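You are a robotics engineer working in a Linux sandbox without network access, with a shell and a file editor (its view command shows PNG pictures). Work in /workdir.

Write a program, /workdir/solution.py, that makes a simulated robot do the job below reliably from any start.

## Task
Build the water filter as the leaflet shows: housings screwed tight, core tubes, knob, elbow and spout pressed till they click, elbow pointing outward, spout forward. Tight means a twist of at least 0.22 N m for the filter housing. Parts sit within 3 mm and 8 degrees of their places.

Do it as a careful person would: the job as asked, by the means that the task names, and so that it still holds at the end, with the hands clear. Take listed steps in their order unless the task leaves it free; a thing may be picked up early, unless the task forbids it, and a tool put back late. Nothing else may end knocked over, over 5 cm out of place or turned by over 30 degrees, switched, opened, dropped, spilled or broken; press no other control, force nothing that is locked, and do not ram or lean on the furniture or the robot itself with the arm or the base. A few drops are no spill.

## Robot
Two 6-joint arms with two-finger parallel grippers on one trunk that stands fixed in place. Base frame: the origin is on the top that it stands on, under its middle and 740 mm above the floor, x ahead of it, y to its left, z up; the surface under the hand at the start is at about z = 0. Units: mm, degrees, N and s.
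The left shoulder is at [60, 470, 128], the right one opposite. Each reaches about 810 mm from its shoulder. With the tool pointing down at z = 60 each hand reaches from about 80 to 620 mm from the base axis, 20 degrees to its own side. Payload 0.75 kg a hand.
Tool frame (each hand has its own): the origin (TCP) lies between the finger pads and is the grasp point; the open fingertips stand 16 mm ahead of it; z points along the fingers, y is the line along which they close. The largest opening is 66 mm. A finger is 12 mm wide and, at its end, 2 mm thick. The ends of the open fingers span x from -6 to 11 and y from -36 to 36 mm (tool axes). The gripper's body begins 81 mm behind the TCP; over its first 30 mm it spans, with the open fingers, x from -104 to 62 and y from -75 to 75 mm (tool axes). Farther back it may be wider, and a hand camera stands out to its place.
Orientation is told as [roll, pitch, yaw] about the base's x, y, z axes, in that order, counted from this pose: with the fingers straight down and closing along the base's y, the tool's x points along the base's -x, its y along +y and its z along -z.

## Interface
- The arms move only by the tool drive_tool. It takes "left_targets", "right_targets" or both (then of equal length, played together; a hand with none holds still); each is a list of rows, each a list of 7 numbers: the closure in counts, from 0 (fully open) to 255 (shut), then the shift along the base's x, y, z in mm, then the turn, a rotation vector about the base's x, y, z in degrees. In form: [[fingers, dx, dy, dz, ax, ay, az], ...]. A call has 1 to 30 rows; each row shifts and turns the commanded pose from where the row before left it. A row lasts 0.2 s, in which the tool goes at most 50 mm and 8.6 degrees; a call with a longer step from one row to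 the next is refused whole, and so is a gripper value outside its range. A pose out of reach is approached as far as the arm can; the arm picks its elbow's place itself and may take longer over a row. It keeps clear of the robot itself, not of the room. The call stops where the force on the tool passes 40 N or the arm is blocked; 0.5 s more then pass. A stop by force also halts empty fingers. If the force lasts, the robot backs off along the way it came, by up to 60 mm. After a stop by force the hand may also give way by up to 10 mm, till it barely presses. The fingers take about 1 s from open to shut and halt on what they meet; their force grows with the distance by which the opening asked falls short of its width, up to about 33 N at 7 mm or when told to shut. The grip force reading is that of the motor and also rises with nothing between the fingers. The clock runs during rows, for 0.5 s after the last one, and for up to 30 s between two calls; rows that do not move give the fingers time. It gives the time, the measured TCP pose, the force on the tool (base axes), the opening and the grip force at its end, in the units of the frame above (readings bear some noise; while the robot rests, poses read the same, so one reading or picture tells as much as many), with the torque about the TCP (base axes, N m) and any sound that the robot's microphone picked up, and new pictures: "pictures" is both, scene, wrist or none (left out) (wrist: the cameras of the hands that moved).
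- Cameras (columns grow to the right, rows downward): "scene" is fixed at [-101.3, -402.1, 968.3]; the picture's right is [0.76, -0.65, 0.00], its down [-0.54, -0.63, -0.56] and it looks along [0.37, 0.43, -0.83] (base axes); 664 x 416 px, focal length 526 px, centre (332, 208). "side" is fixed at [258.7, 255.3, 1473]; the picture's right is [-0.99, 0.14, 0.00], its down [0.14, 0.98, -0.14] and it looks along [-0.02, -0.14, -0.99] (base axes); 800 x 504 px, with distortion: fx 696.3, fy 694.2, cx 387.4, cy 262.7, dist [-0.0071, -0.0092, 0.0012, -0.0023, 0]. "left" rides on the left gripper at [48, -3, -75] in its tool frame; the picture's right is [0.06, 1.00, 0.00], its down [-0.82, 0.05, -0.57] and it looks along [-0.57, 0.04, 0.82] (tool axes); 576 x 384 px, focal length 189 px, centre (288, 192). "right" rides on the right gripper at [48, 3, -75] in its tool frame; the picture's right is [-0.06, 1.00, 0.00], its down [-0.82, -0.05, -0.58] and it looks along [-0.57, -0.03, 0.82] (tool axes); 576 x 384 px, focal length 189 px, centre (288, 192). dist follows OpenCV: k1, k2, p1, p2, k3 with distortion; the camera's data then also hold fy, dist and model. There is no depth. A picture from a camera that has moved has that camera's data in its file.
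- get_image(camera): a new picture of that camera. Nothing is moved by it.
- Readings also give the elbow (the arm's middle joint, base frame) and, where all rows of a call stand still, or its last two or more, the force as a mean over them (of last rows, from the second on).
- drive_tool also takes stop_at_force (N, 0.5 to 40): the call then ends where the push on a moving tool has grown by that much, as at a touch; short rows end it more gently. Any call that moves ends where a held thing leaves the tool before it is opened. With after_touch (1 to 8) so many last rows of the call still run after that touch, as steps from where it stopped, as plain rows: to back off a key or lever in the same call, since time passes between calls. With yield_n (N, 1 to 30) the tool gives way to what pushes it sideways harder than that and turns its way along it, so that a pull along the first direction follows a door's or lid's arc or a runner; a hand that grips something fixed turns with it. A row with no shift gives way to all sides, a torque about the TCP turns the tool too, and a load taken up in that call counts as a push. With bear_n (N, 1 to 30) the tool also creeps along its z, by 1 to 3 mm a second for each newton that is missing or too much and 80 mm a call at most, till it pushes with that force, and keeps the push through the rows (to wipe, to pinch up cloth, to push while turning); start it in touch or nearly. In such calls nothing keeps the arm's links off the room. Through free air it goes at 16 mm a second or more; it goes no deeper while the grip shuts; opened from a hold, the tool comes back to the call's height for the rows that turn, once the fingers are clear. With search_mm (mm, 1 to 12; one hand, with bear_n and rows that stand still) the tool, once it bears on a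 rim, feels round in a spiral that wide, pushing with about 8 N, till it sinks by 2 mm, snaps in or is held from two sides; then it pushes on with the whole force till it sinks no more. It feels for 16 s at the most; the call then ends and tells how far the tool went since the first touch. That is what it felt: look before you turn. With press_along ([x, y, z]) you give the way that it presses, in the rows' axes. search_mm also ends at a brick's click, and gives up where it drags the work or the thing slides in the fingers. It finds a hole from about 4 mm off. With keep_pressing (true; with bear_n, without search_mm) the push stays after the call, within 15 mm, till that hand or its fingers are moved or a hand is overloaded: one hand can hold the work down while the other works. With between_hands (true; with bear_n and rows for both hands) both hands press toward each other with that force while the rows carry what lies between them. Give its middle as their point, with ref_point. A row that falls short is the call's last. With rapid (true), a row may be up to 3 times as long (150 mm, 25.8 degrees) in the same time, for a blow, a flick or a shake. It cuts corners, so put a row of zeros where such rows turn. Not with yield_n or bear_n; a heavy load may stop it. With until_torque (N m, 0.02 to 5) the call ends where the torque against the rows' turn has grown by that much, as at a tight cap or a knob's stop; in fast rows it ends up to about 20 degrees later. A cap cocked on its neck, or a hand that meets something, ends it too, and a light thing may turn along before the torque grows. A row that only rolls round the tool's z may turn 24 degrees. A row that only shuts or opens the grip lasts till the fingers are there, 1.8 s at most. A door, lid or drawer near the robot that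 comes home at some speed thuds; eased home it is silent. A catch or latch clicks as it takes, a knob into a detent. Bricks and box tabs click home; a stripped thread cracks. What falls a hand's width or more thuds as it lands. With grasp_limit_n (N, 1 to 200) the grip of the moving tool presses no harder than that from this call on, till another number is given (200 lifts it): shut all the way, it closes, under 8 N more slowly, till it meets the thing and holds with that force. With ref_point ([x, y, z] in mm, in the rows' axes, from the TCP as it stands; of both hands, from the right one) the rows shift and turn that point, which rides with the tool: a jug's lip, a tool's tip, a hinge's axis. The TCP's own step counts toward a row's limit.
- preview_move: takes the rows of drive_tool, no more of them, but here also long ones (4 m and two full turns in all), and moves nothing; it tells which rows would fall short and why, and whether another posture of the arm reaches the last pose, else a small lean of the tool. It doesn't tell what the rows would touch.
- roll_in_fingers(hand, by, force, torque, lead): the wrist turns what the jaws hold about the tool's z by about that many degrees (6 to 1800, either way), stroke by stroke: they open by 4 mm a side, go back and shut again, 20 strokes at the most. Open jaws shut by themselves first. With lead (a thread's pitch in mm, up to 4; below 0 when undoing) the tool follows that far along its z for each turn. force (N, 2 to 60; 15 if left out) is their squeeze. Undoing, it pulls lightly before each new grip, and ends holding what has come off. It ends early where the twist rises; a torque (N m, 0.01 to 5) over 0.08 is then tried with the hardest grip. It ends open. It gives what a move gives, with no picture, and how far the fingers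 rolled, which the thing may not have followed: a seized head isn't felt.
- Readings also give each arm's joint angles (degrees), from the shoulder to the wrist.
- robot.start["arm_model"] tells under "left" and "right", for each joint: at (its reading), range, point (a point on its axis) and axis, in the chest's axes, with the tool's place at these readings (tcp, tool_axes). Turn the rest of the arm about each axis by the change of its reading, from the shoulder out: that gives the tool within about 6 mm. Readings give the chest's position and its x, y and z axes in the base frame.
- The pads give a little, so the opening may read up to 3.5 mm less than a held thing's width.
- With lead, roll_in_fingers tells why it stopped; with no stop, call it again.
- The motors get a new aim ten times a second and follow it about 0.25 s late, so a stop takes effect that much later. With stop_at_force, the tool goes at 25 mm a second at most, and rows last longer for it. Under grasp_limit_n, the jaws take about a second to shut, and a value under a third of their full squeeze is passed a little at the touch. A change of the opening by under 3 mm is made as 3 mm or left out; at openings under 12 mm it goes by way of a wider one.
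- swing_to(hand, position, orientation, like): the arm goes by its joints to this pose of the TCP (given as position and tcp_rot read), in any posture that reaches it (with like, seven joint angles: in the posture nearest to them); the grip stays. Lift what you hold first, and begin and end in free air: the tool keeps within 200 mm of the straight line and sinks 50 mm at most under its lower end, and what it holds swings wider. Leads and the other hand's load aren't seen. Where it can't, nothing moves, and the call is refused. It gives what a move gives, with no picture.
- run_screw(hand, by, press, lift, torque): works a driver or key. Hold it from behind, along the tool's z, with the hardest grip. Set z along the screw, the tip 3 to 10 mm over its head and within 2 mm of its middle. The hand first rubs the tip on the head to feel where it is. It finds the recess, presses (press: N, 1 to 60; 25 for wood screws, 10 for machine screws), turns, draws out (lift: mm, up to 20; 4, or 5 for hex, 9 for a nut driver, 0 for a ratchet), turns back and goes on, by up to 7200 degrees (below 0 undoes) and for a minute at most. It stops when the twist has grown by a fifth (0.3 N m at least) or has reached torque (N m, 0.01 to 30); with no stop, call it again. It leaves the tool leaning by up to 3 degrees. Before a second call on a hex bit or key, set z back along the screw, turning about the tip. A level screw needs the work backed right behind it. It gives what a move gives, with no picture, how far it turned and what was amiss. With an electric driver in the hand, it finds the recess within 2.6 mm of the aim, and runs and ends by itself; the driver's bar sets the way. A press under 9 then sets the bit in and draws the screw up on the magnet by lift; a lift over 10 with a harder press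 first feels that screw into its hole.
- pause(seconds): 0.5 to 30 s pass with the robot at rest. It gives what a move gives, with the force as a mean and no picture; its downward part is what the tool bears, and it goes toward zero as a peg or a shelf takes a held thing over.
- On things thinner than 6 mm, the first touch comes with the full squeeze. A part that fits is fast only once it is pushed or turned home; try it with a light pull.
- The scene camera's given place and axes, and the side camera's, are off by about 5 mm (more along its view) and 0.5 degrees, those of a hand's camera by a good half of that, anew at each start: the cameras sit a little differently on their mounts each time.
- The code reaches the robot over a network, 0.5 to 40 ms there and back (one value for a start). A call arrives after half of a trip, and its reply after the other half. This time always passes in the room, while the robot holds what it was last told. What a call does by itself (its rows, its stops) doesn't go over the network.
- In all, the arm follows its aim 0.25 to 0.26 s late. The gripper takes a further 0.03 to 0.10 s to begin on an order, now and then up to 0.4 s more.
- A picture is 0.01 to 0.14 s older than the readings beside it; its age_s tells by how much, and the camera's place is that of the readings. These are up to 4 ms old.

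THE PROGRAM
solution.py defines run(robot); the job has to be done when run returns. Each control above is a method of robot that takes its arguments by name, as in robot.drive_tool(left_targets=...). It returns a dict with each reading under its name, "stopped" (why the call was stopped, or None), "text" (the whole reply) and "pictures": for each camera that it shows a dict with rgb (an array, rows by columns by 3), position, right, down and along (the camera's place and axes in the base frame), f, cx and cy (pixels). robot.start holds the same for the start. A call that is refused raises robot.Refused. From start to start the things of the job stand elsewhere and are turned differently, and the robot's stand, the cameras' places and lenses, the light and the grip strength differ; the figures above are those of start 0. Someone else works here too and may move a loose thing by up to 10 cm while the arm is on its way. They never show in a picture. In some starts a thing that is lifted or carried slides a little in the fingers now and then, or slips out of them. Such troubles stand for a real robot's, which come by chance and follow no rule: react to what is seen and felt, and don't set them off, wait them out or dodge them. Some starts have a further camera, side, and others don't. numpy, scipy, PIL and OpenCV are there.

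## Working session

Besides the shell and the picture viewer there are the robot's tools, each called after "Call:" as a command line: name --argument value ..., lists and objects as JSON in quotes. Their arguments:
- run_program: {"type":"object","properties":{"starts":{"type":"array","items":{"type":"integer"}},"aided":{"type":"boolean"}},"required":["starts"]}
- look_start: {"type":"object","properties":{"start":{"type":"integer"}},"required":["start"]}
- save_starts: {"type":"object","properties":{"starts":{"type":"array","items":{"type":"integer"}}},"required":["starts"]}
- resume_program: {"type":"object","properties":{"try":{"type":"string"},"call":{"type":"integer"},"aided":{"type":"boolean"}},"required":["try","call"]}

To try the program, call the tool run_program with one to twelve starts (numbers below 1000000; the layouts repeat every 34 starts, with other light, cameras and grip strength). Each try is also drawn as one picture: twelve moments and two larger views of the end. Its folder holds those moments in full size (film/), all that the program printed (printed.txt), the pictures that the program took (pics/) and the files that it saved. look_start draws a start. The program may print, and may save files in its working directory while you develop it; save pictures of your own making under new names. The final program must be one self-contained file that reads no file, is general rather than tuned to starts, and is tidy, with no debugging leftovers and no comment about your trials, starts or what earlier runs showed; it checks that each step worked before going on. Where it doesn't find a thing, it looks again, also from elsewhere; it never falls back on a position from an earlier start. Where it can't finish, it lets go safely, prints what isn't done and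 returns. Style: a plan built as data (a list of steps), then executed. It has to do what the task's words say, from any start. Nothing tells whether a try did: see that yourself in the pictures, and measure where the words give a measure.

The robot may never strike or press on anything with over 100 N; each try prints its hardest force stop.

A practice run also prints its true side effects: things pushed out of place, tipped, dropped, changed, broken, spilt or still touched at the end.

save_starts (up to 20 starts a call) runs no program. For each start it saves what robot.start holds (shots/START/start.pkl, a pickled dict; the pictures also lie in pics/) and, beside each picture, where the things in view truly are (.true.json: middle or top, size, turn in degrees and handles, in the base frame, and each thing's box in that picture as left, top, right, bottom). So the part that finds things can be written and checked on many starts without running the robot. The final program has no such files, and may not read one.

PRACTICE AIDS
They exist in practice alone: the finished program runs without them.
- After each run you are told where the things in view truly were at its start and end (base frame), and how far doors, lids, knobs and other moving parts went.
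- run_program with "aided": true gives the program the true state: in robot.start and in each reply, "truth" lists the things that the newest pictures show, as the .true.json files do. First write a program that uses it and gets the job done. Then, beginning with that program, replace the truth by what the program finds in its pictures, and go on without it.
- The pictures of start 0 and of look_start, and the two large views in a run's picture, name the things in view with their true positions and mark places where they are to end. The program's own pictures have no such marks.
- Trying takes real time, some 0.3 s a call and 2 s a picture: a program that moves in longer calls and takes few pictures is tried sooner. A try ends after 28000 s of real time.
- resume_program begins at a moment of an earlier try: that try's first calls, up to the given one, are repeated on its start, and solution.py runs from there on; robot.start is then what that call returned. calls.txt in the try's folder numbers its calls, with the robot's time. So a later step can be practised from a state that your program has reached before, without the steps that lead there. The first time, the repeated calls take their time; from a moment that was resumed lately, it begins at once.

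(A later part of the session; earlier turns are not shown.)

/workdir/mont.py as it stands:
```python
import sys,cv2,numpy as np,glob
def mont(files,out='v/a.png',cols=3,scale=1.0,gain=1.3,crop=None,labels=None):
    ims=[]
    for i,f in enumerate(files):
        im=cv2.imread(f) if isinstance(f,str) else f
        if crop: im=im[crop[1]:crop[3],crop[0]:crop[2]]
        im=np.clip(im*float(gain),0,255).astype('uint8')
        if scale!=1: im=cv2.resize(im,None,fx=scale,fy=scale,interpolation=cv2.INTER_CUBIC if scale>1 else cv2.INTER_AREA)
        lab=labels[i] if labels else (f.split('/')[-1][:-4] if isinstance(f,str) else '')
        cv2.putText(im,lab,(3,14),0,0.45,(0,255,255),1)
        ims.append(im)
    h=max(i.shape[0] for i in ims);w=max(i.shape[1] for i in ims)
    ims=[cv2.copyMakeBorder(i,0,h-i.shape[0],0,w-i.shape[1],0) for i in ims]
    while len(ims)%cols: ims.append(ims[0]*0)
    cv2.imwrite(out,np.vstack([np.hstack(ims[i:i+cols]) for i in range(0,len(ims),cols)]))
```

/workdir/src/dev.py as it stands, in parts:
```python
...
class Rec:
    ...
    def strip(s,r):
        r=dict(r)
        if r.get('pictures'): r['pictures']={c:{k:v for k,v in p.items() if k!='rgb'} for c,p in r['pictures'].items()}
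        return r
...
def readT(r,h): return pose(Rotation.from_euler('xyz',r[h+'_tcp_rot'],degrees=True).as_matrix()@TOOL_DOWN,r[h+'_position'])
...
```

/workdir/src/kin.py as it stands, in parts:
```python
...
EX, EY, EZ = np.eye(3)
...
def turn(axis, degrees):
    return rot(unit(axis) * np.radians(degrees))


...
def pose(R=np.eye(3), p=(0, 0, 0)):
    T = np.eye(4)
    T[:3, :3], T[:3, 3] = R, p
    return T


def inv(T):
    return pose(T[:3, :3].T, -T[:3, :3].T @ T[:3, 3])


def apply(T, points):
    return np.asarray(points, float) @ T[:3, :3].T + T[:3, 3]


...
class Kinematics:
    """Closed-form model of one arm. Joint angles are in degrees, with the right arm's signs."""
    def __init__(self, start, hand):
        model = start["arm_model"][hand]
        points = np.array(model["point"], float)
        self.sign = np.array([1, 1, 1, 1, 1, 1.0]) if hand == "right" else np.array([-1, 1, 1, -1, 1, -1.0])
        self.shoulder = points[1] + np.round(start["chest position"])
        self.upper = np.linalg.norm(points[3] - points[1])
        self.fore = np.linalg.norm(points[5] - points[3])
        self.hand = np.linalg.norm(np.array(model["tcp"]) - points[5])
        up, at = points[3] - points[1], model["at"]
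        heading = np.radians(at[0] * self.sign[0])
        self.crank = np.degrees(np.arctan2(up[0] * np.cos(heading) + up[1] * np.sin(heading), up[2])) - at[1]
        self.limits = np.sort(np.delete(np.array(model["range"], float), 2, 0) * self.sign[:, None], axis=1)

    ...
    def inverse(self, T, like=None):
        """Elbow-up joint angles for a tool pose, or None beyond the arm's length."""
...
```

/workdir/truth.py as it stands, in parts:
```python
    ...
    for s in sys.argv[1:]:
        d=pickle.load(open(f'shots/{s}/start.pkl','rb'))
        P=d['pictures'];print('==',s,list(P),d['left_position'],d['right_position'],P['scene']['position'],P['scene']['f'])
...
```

View /workdir/v/a.png

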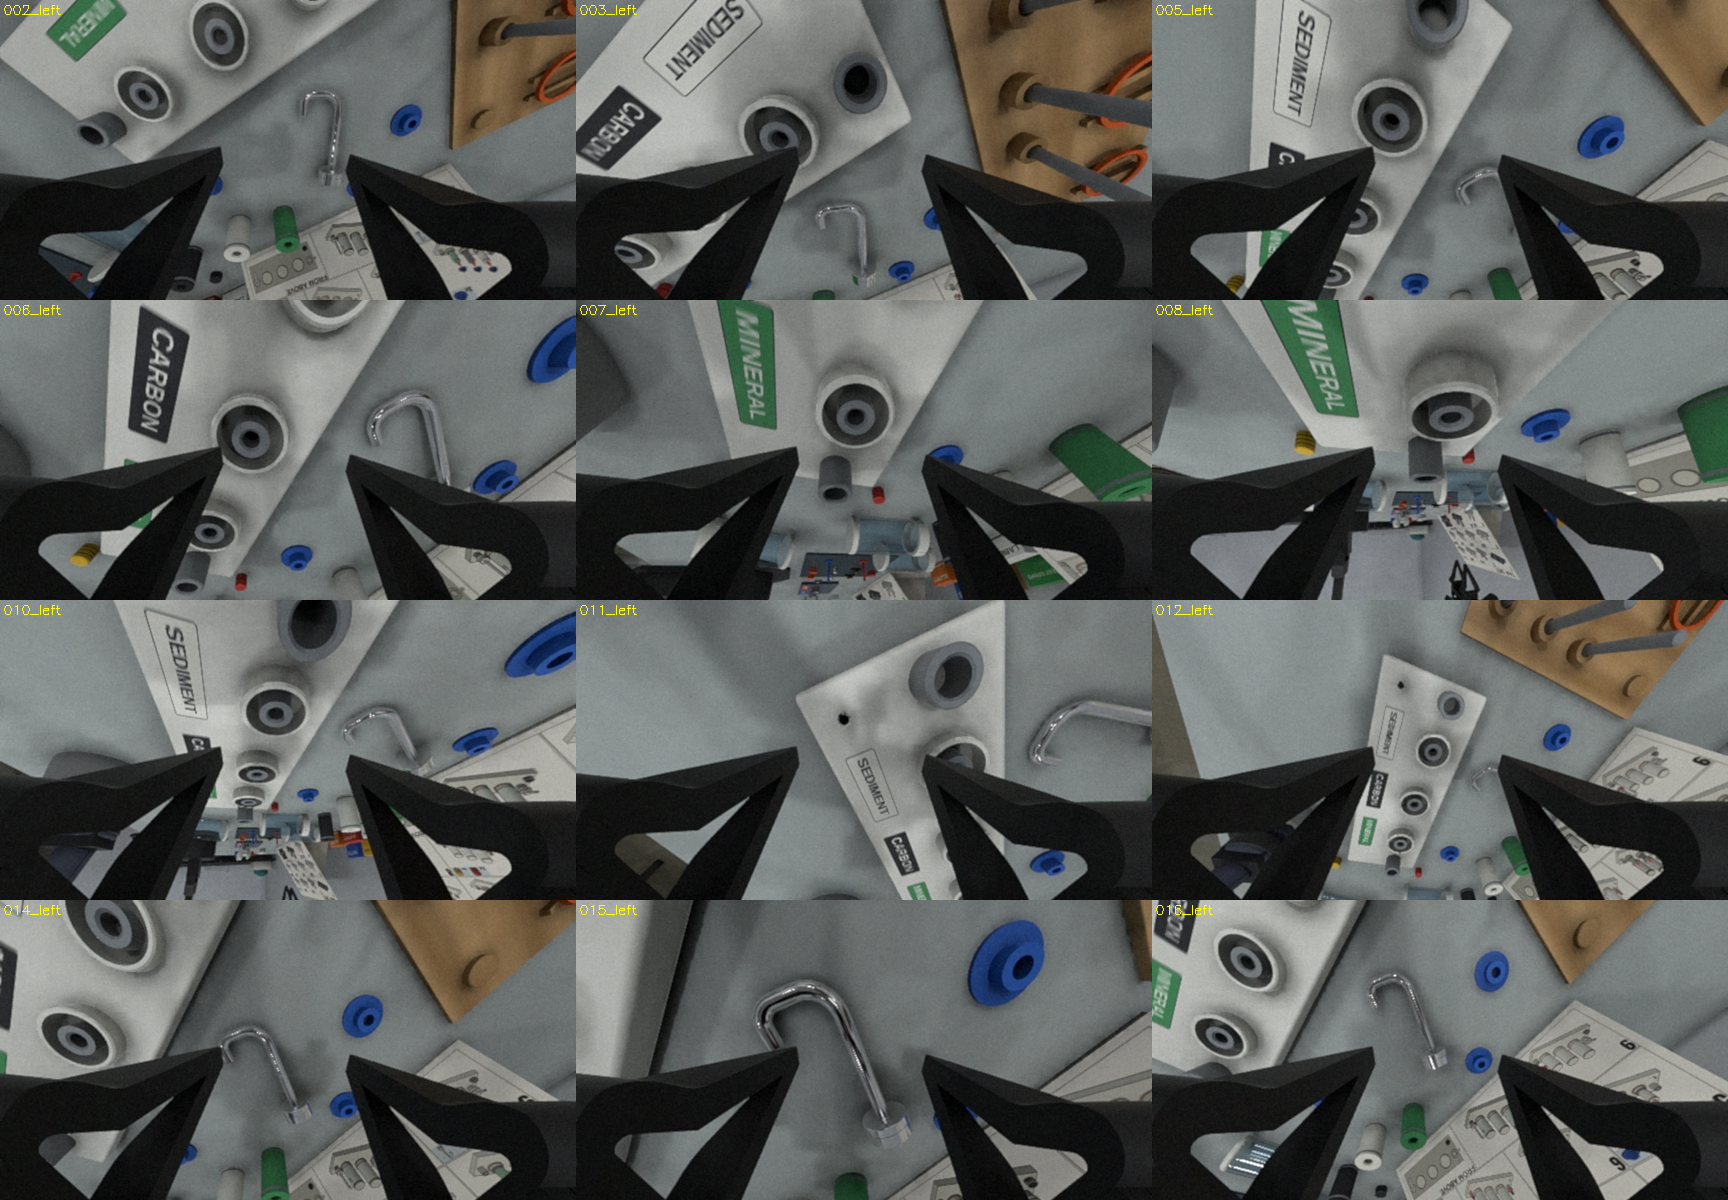

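View /workdir/v/b.png

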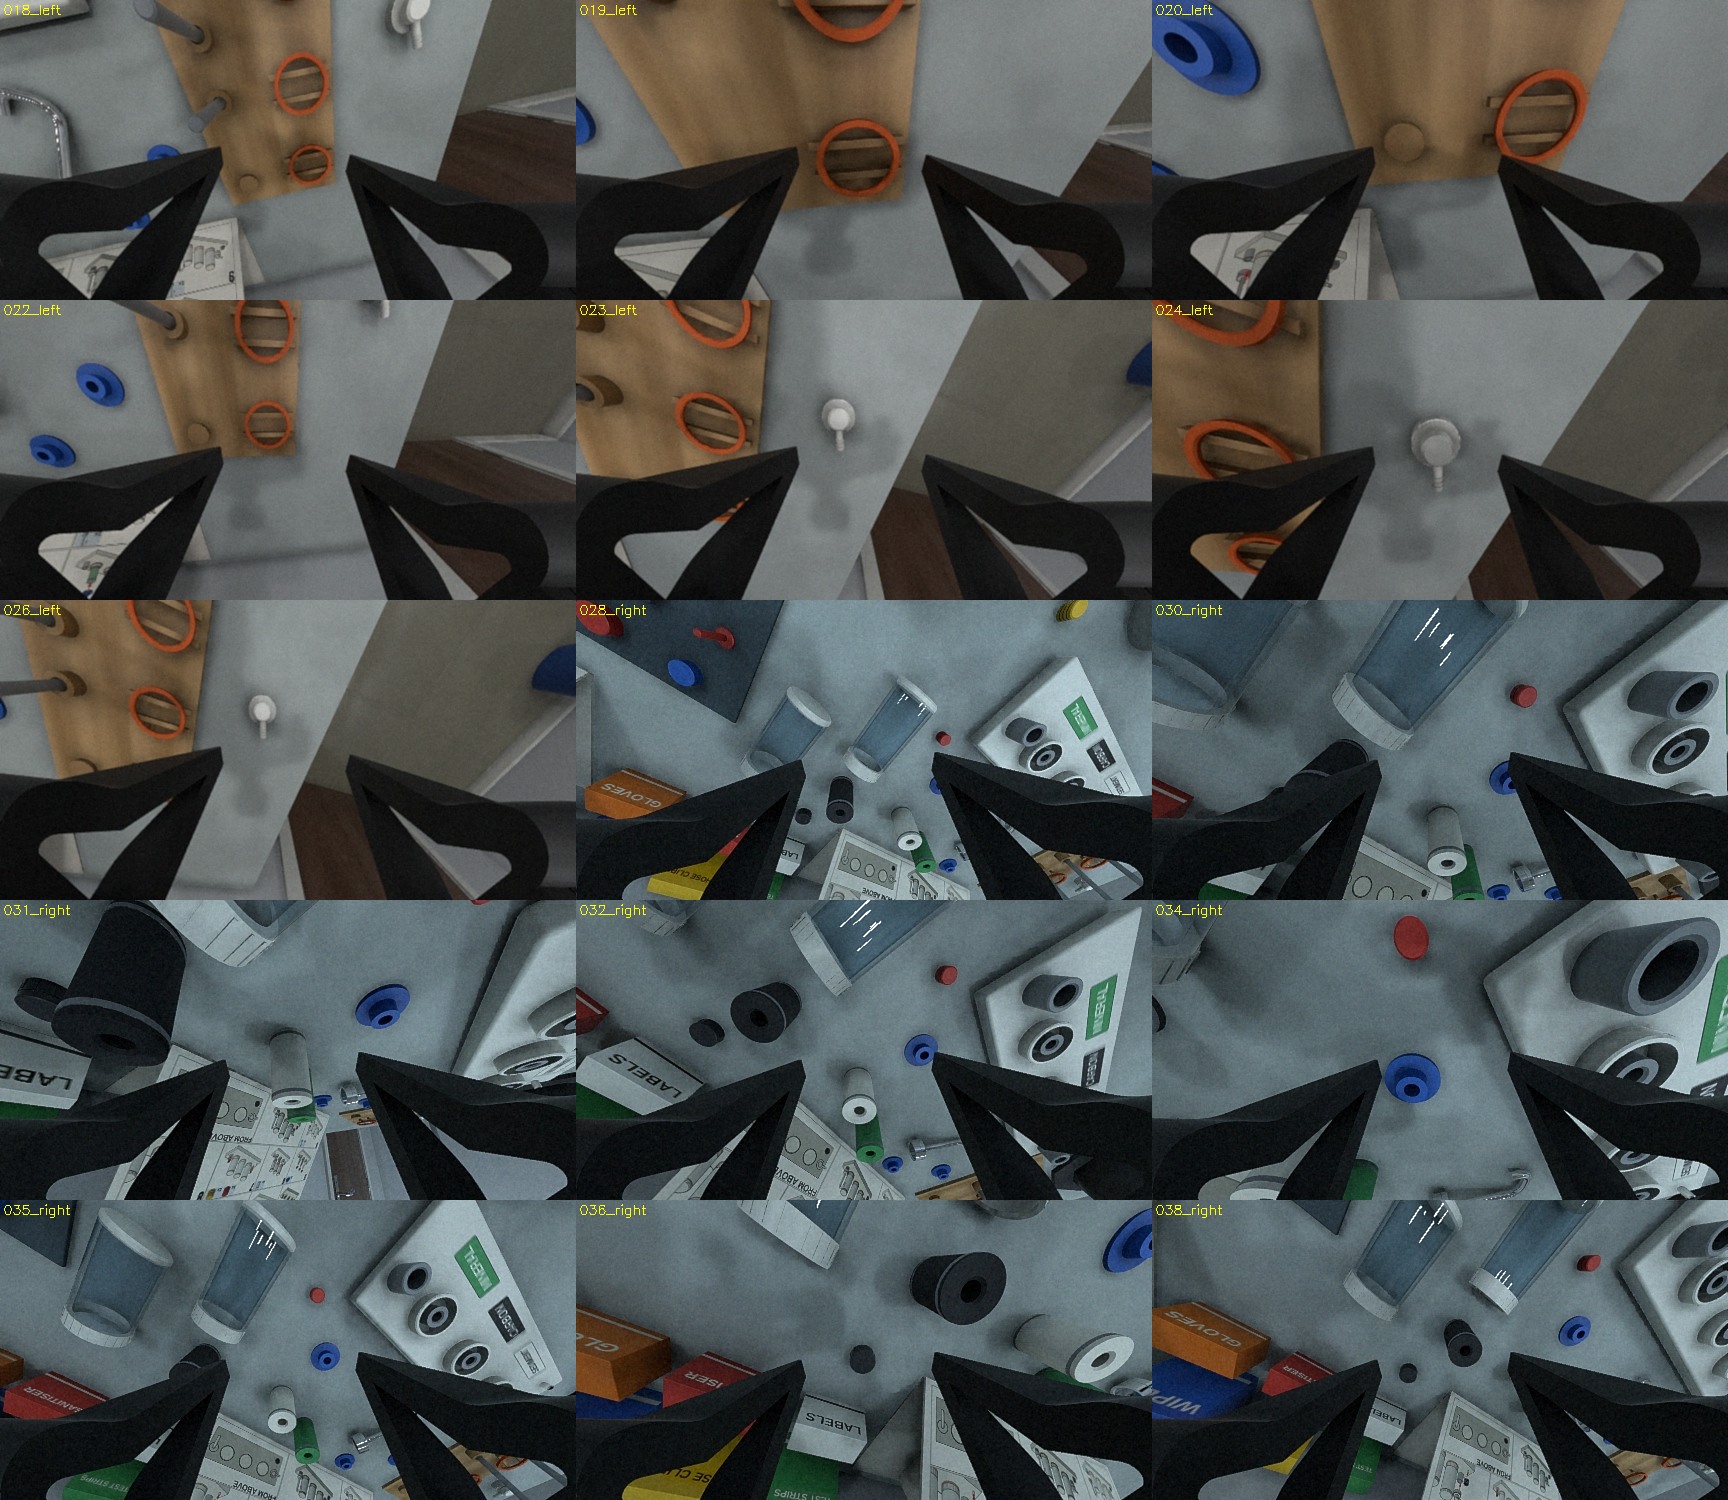

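```bash
cd /workdir; cat > an2.py <<'E'
exec(open('src/kin.py').read());exec(open('src/dev.py').read())
np.set_printoptions(precision=2,suppress=True,linewidth=200)
L=pickle.load(open(f'runs/005_start24/log.pkl','rb'))
K=Kinematics(L[0][2],'right')
for n,k,r,t in L[-58:]:
    Tc=k['cmd'][1];T=readT(r,'right')
    print(Tc[:3,3]-[400,-200,200],T[:3,3]-[400,-200,200],K.inverse(T)-K.inverse(Tc),r['right_contact_force'])
print([round(L[i+1][3]-L[i][3],1) for i in range(40)])
E
python3 an2.py
```

```text
[0. 0. 0.] [  5.1   2.7 -11.8] [-0.17  2.03 -0.71  0.07 -0.22  0.23] [16.7, 12.5, 3.0]
[0. 0. 0.] [  4.9   2.6 -11.8] [-0.17  1.99 -0.65  0.07 -0.24  0.23] [15.7, 11.3, 2.2]
[0. 0. 0.] [  4.7   2.5 -11.8] [-0.16  2.01 -0.69  0.07 -0.13  0.24] [13.5, 9.7, 2.3]
[0. 0. 0.] [  4.5   2.2 -11.6] [-0.17  1.94 -0.62  0.07 -0.12  0.23] [13.9, 10.2, 1.9]
[1. 0. 0.] [  4.3   2.1 -11.5] [-0.08  1.73 -0.33  0.07 -0.2   0.21] [9.8, 7.9, 0.3]
[2. 0. 0.] [  4.3   2.  -11.4] [-0.01  1.56 -0.09  0.07 -0.26  0.19] [3.3, 3.9, -3.4]
[3. 0. 0.] [  4.9   1.6 -11.4] [-0.02  1.44  0.08  0.07 -0.31  0.18] [7.7, 6.5, 0.5]
[4. 0. 0.] [  4.9   1.5 -11.2] [ 0.05  1.19  0.4   0.07 -0.49  0.25] [2.2, 3.8, -4.3]
[5. 0. 0.] [  4.8   0.9 -10.7] [ 0.08  1.    0.59  0.06 -0.38  0.28] [-4.8, -2.7, -7.9]
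[6. 0. 0.] [  5.7   0.  -10.5] [-0.    0.86  0.74  0.06 -0.41  0.2 ] [-6.1, -3.4, -8.3]
[7. 0. 0.] [ 6.1 -0.2 -9.6] [ 0.02  0.66  0.87  0.06 -0.43  0.22] [-6.6, -4.0, -7.7]
[8. 0. 0.] [ 6.8  0.1 -8.1] [ 0.08  0.49  0.82  0.07 -0.42  0.17] [-7.8, -6.0, -8.1]
[7. 0. 0.] [ 6.9  0.1 -7.8] [-0.01  0.6   0.61  0.07 -0.41  0.18] [-1.6, -1.5, -3.5]
[6. 0. 0.] [ 6.9  0.1 -7.7] [-0.1   0.77  0.35  0.07 -0.31  0.1 ] [4.6, 3.2, -0.2]
[5. 0. 0.] [ 6.9  0.1 -7.6] [-0.18  0.93  0.09  0.07 -0.22  0.02] [4.8, 4.0, -0.5]
[4. 0. 0.] [ 6.6  0.3 -7.6] [-0.21  1.07 -0.12  0.07 -0.15 -0.11] [12.1, 8.5, 3.4]
[3. 0. 0.] [ 5.6 -0.2 -9.1] [-0.26  1.24 -0.06  0.06 -0.07 -0.16] [14.1, 9.6, 5.0]
[2. 0. 0.] [ 5.   0.1 -9.6] [-0.26  1.41 -0.23  0.06  0.02 -0.16] [15.2, 11.3, 4.3]
[1. 0. 0.] [ 4.   0.9 -9.5] [-0.18  1.52 -0.39  0.06  0.08 -0.08] [13.9, 10.9, 5.1]
[0. 0. 0.] [  3.2   0.4 -11.1] [-0.29  1.71 -0.37  0.15  0.16 -0.19] [15.7, 11.7, 5.1]
[-1.  0.  0.] [  1.8  -0.3 -11.6] [-0.33  1.63 -0.15  0.15  0.12 -0.23] [17.0, 12.5, 5.2]
[-2.  0.  0.] [  1.5  -0.2 -11.3] [-0.38  1.69 -0.28  0.16  0.1  -0.28] [17.5, 12.4, 4.3]
[-3.  0.  0.] [ -0.5  -0.2 -11.7] [-0.3   1.6  -0.07  0.16  0.08 -0.2 ] [16.2, 12.4, 5.2]
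[-4.  0.  0.] [ -1.7   0.2 -12.1] [-0.24  1.62 -0.02  0.16  0.01 -0.15] [15.6, 12.7, 4.8]
[-4.  0.  0.] [ -1.8   0.1 -12.1] [-0.25  1.59  0.02  0.16 -0.01 -0.15] [16.0, 11.3, 3.9]
[-4.  0.  0.] [ -2.    0.1 -12. ] [-0.23  1.56  0.05  0.16 -0.   -0.13] [15.0, 10.7, 3.7]
[-4.  0.  0.] [ -2.1   0.1 -12. ] [-0.22  1.54  0.07  0.16 -0.01 -0.12] [12.9, 10.3, 3.6]
[-4.  0. -1.] [ -2.2   0.  -11.9] [-0.23  1.44  0.02  0.16  0.05 -0.13] [12.1, 9.4, 3.2]
[-4.  0. -2.] [ -2.    0.2 -12. ] [-0.22  1.42 -0.13  0.17  0.12 -0.13] [14.9, 13.6, 4.3]
[-4.  0. -3.] [ -2.4   0.  -13.8] [-0.21  1.41  0.03  0.17  0.06 -0.11] [15.5, 13.2, 5.1]
[-4.  0. -4.] [ -2.4   0.  -13.8] [-0.21  1.34 -0.05  0.17  0.12 -0.11] [13.7, 10.9, 5.0]
[-4.  0. -5.] [ -2.3   0.1 -14.2] [-0.21  1.29 -0.1   0.17  0.11 -0.11] [15.2, 12.0, 5.4]
[-4.  0. -6.] [ -2.3   0.1 -14.3] [-0.21  1.29 -0.27  0.17  0.28 -0.11] [14.4, 10.5, 5.9]
[-4.  0. -7.] [ -2.4   0.3 -15.9] [-0.18  1.24 -0.08  0.17  0.05 -0.09] [14.2, 10.7, 4.7]
[-4.  0. -8.] [ -2.2   0.5 -17. ] [-0.18  1.23 -0.05  0.18 -0.07 -0.09] [13.5, 10.5, 4.8]
[-4.  0. -9.] [ -2.5   0.3 -17.9] [-0.17  1.16  0.03  0.18 -0.09 -0.08] [14.0, 10.1, 5.4]
[ -4.   0. -10.] [ -2.4   0.1 -18.9] [-0.2   1.15  0.04  0.17 -0.09 -0.11] [14.0, 10.1, 4.5]
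[ -4.   0. -11.] [ -2.3   0.2 -19. ] [-0.2   1.1  -0.06  0.18 -0.04 -0.11] [9.9, 7.8, 4.4]
[ -4.   0. -12.] [ -2.4   0.2 -19. ] [-0.19  1.07 -0.21  0.18  0.14 -0.1 ] [9.7, 7.9, 3.3]
[ -4.   0. -11.] [ -2.5   0.1 -19.2] [-0.2   1.06  0.04  0.18 -0.1  -0.11] [10.4, 7.9, 3.5]
[ -4.   0. -10.] [ -2.6   0.1 -19.1] [-0.19  1.12  0.12  0.18 -0.14 -0.1 ] [7.7, 7.4, 0.5]
[-4.  0. -9.] [ -2.7   0.1 -19. ] [-0.18  1.04  0.41  0.18 -0.45 -0.09] [6.2, 4.4, -1.3]
[-4.  0. -8.] [ -3.2  -0.4 -18.6] [-0.19  1.05  0.52  0.17 -0.36 -0.1 ] [-2.2, -2.5, -5.9]
[-4.  0. -7.] [ -3.5  -0.5 -17.6] [-0.17  1.05  0.52  0.17 -0.26 -0.08] [-4.4, -3.7, -8.5]
[-4.  0. -6.] [ -3.5  -0.4 -17.3] [-0.16  1.07  0.63  0.17 -0.39 -0.07] [2.2, 1.2, -3.2]
[-4.  0. -5.] [ -3.8  -0.7 -16.7] [-0.17  1.05  0.73  0.17 -0.37 -0.07] [-2.4, -1.2, -6.2]
[-4.  0. -4.] [ -3.8  -0.7 -15.1] [-0.17  1.04  0.63  0.17 -0.27 -0.07] [-2.7, -3.5, -8.0]
[-4.  0. -3.] [ -3.9  -0.8 -14.5] [-0.17  1.01  0.75  0.17 -0.36 -0.07] [-3.6, -3.2, -8.8]
[-4.  0. -2.] [ -4.1  -0.9 -13.6] [-0.16  0.96  0.84  0.17 -0.4  -0.07] [-4.6, -3.2, -8.6]
[-4.  0. -1.] [ -4.1  -1.  -12.9] [-0.17  0.94  0.92  0.17 -0.46 -0.08] [-4.3, -3.6, -9.0]
[-4.  0.  0.] [ -3.4  -0.1 -10. ] [-0.14  1.    0.47  0.17 -0.27 -0.04] [-5.3, -5.6, -8.7]
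[-4.  0.  1.] [-3.6 -0.3 -9.6] [-0.14  1.02  0.57  0.17 -0.28 -0.05] [-2.0, -2.4, -7.0]
[-4.  0.  2.] [-4.2 -0.9 -9. ] [-0.16  0.91  0.79  0.17 -0.3  -0.06] [-4.3, -3.4, -7.8]
[-4.  0.  3.] [-3.7 -0.6 -7.9] [-0.17  0.95  0.72  0.17 -0.36 -0.07] [-4.3, -3.6, -8.6]
[-4.  0.  4.] [-3.7 -0.4 -6.7] [-0.15  0.9   0.75  0.17 -0.45 -0.05] [-5.9, -3.7, -8.7]
[-4.  0.  4.] [-3.6 -0.3 -6.3] [-0.15  0.85  0.74  0.18 -0.49 -0.05] [-5.1, -4.2, -8.0]
[-4.  0.  4.] [-3.7 -0.1 -6.1] [-0.12  0.86  0.69  0.18 -0.45 -0.02] [-4.6, -2.7, -7.6]
[-4.  0.  4.] [-3.6 -0.1 -5.8] [-0.13  0.88  0.61  0.18 -0.39 -0.03] [-3.5, -2.7, -7.1]
[0.9, 1.7, 1.5, 1.3, 1.1, 1.6, 1.7, 1.6, 2.1, 1.6, 1.3, 1.2, 1.4, 1.4, 1.2, 1.1, 1.3, 1.3, 1.0, 1.2, 0.3, 1.6, 1.1, 1.3, 1.3, 1.3, 1.2, 1.4, 1.2, 0.6, 0.6, 0.5, 0.5, 0.6, 0.6, 0.5, 0.4, 0.4, 0.6, 1.0]
```

```bash
cd /workdir; python3 -c "
from mont import *
def c(n,x,y,w=130,h=130): return cv2.imread(f'runs/005_start24/pics/{n}.png')[max(0,y-h//2):y+h//2,max(0,x-w//2):x+w//2]
mont([c('008_left',300,105),c('007_left',275,110),c('011_left',360,80),c('011_left',270,110),c('034_right',500,65),c('024_left',285,150),c('015_left',305,200),c('015_left',235,125),c('035_right',105,100),c('035_right',270,65),c('036_right',385,85),c('036_right',505,150),c('015_left',430,65),c('003_left',450,100),c('019_left',282,160),c('030_right',240,100)],cols=4,scale=3,gain=1.5)
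"
```

```text
(no output)
```

View /workdir/v/a.png

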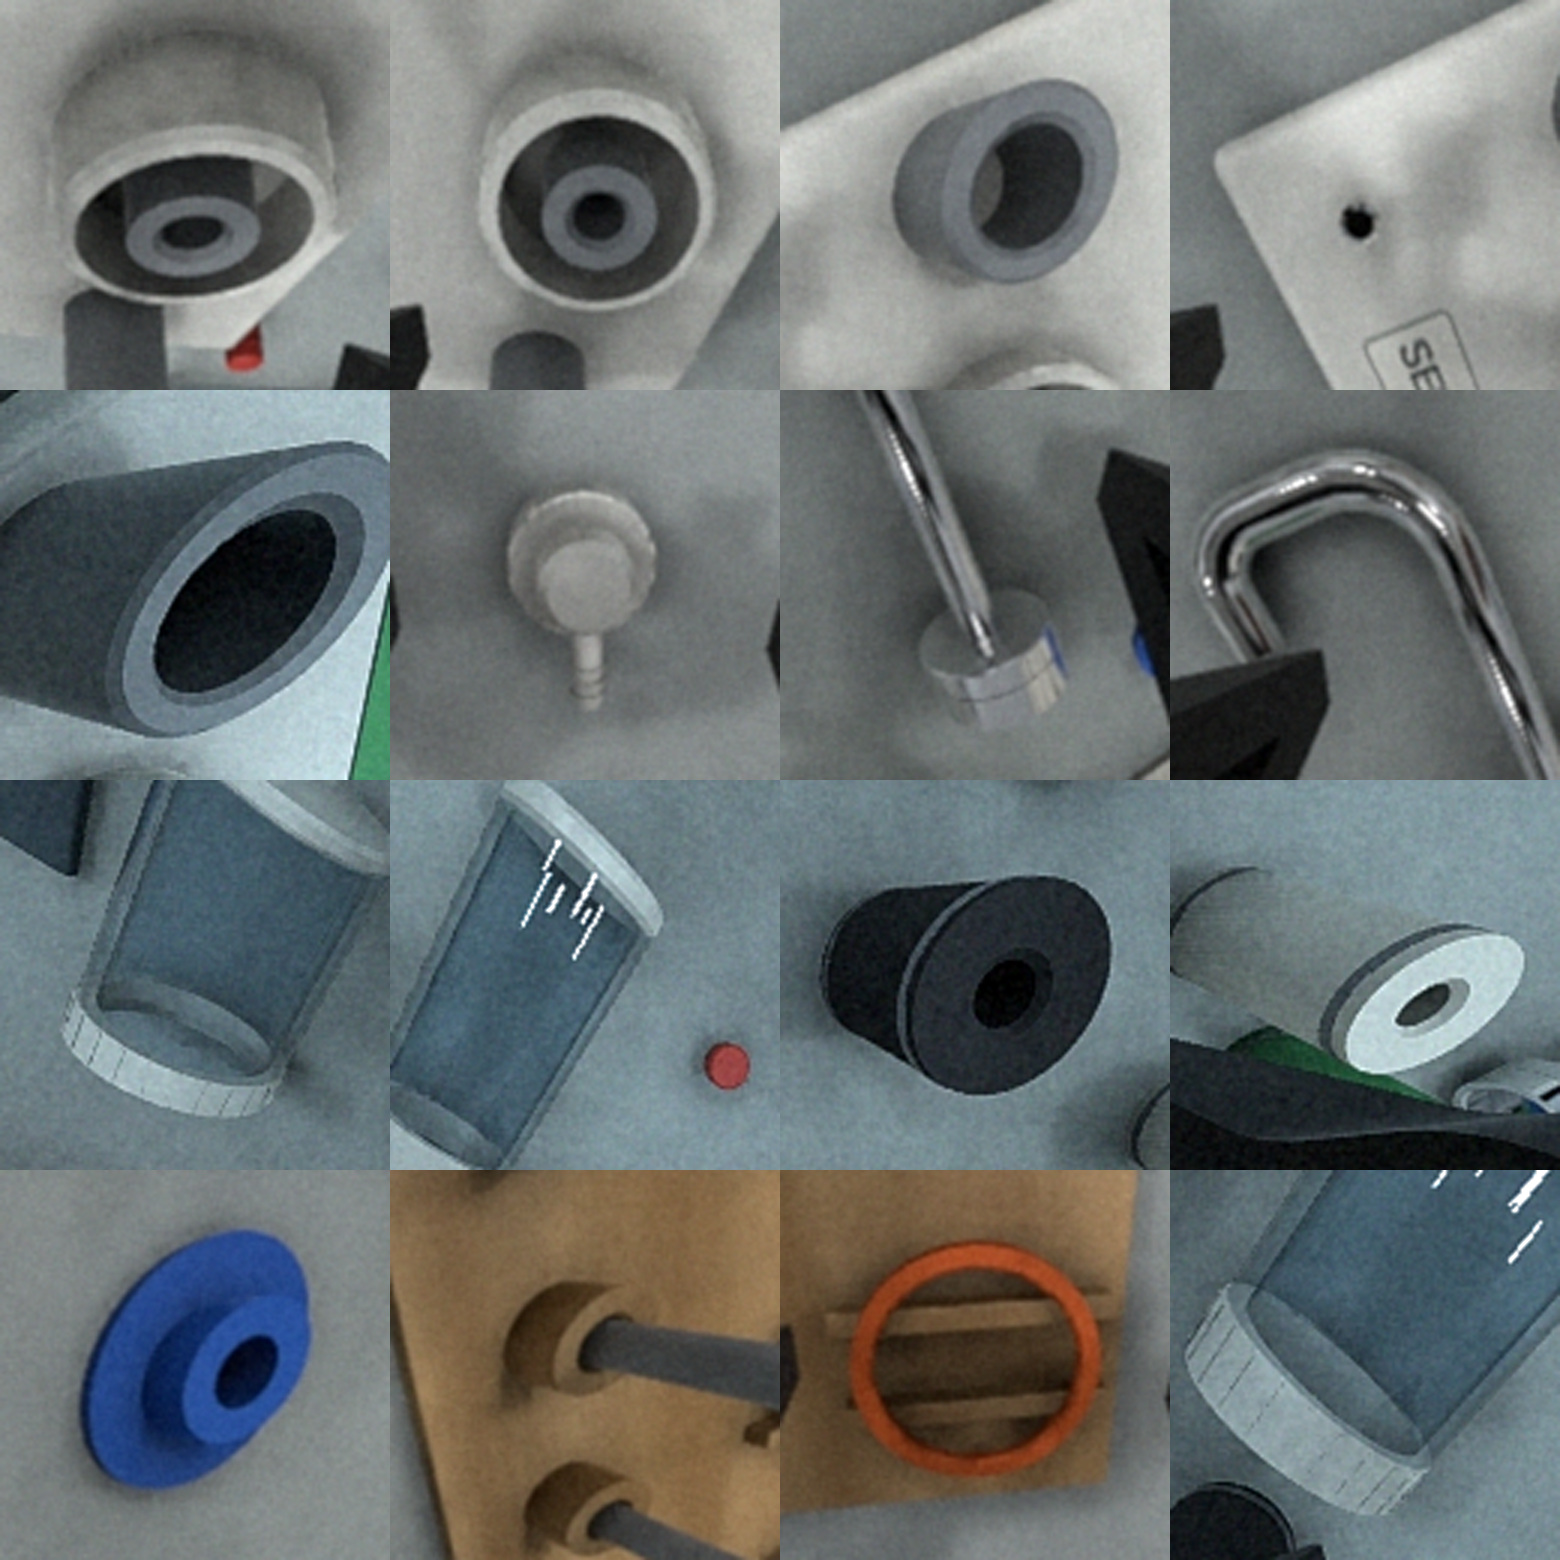

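```bash
cd /workdir; cat > meas0.py <<'E'
exec(open('src/kin.py').read());exec(open('src/dev.py').read())
import cv2,json
from mont import *
np.set_printoptions(precision=2,suppress=True,linewidth=200)
D=pickle.load(open('shots/30/start.pkl','rb'))
out=[]
for s,yaw,c in((24,-90,(172,112)),(30,89,(256,26))):
  D=pickle.load(open(f'shots/{s}/start.pkl','rb'))
  p=D['pictures']['side']
  R=np.array([p['right'],p['down'],p['along']]).T
  for z in (24,):
    X,Y=np.meshgrid(np.arange(-200,200,.4),np.arange(90,-90,-.4))
    P=apply(pose(turn(EZ,yaw),(*c,0)),np.stack([X,Y,X*0+z],-1).reshape(-1,3))
    K=np.array([[p['f'],0,p['cx']],[0,p['fy'],p['cy']],[0,0,1]])
    uv=cv2.projectPoints((P-p['position'])@R,np.zeros(3),np.zeros(3),K,np.array(p['dist']))[0].reshape(*X.shape,2).astype('float32')
    im=cv2.remap(p['rgb'][:,:,::-1],uv,None,cv2.INTER_CUBIC)
    for x in range(-200,200,20): cv2.line(im,(int((x+200)/.4),0),(int((x+200)/.4),8),(0,0,255));cv2.putText(im,str(x),(int((x+200)/.4),20),0,.35,(0,255,255))
    for y in range(-80,90,20): cv2.line(im,(0,int((90-y)/.4)),(8,int((90-y)/.4)),(0,0,255));cv2.putText(im,str(y),(10,int((90-y)/.4)),0,.35,(0,255,255))
    out.append(im)
mont(out,cols=1)
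L=pickle.load(open(f'runs/005_start24/log.pkl','rb'))
for n,k,r,t in L[2:5]:
    p=r['pictures']['left'];T=readT(r,'left');C=pose(np.array([p['right'],p['down'],p['along']]).T,p['position'])
    print((inv(T)@C).round(4)[:3].tolist())
E
python3 meas0.py
```

```text
[[0.0606, -0.816, -0.5749, 47.6303], [0.9981, 0.0498, 0.0346, -3.8665], [0.0004, -0.5758, 0.8176, -76.013]]
[[0.0614, -0.8157, -0.5752, 47.6499], [0.9982, 0.0504, 0.0352, -3.9509], [0.0003, -0.5763, 0.8172, -76.2415]]
[[0.0603, -0.8156, -0.5752, 46.9346], [0.9982, 0.0492, 0.035, -3.6142], [-0.0001, -0.5764, 0.8172, -76.3774]]
```

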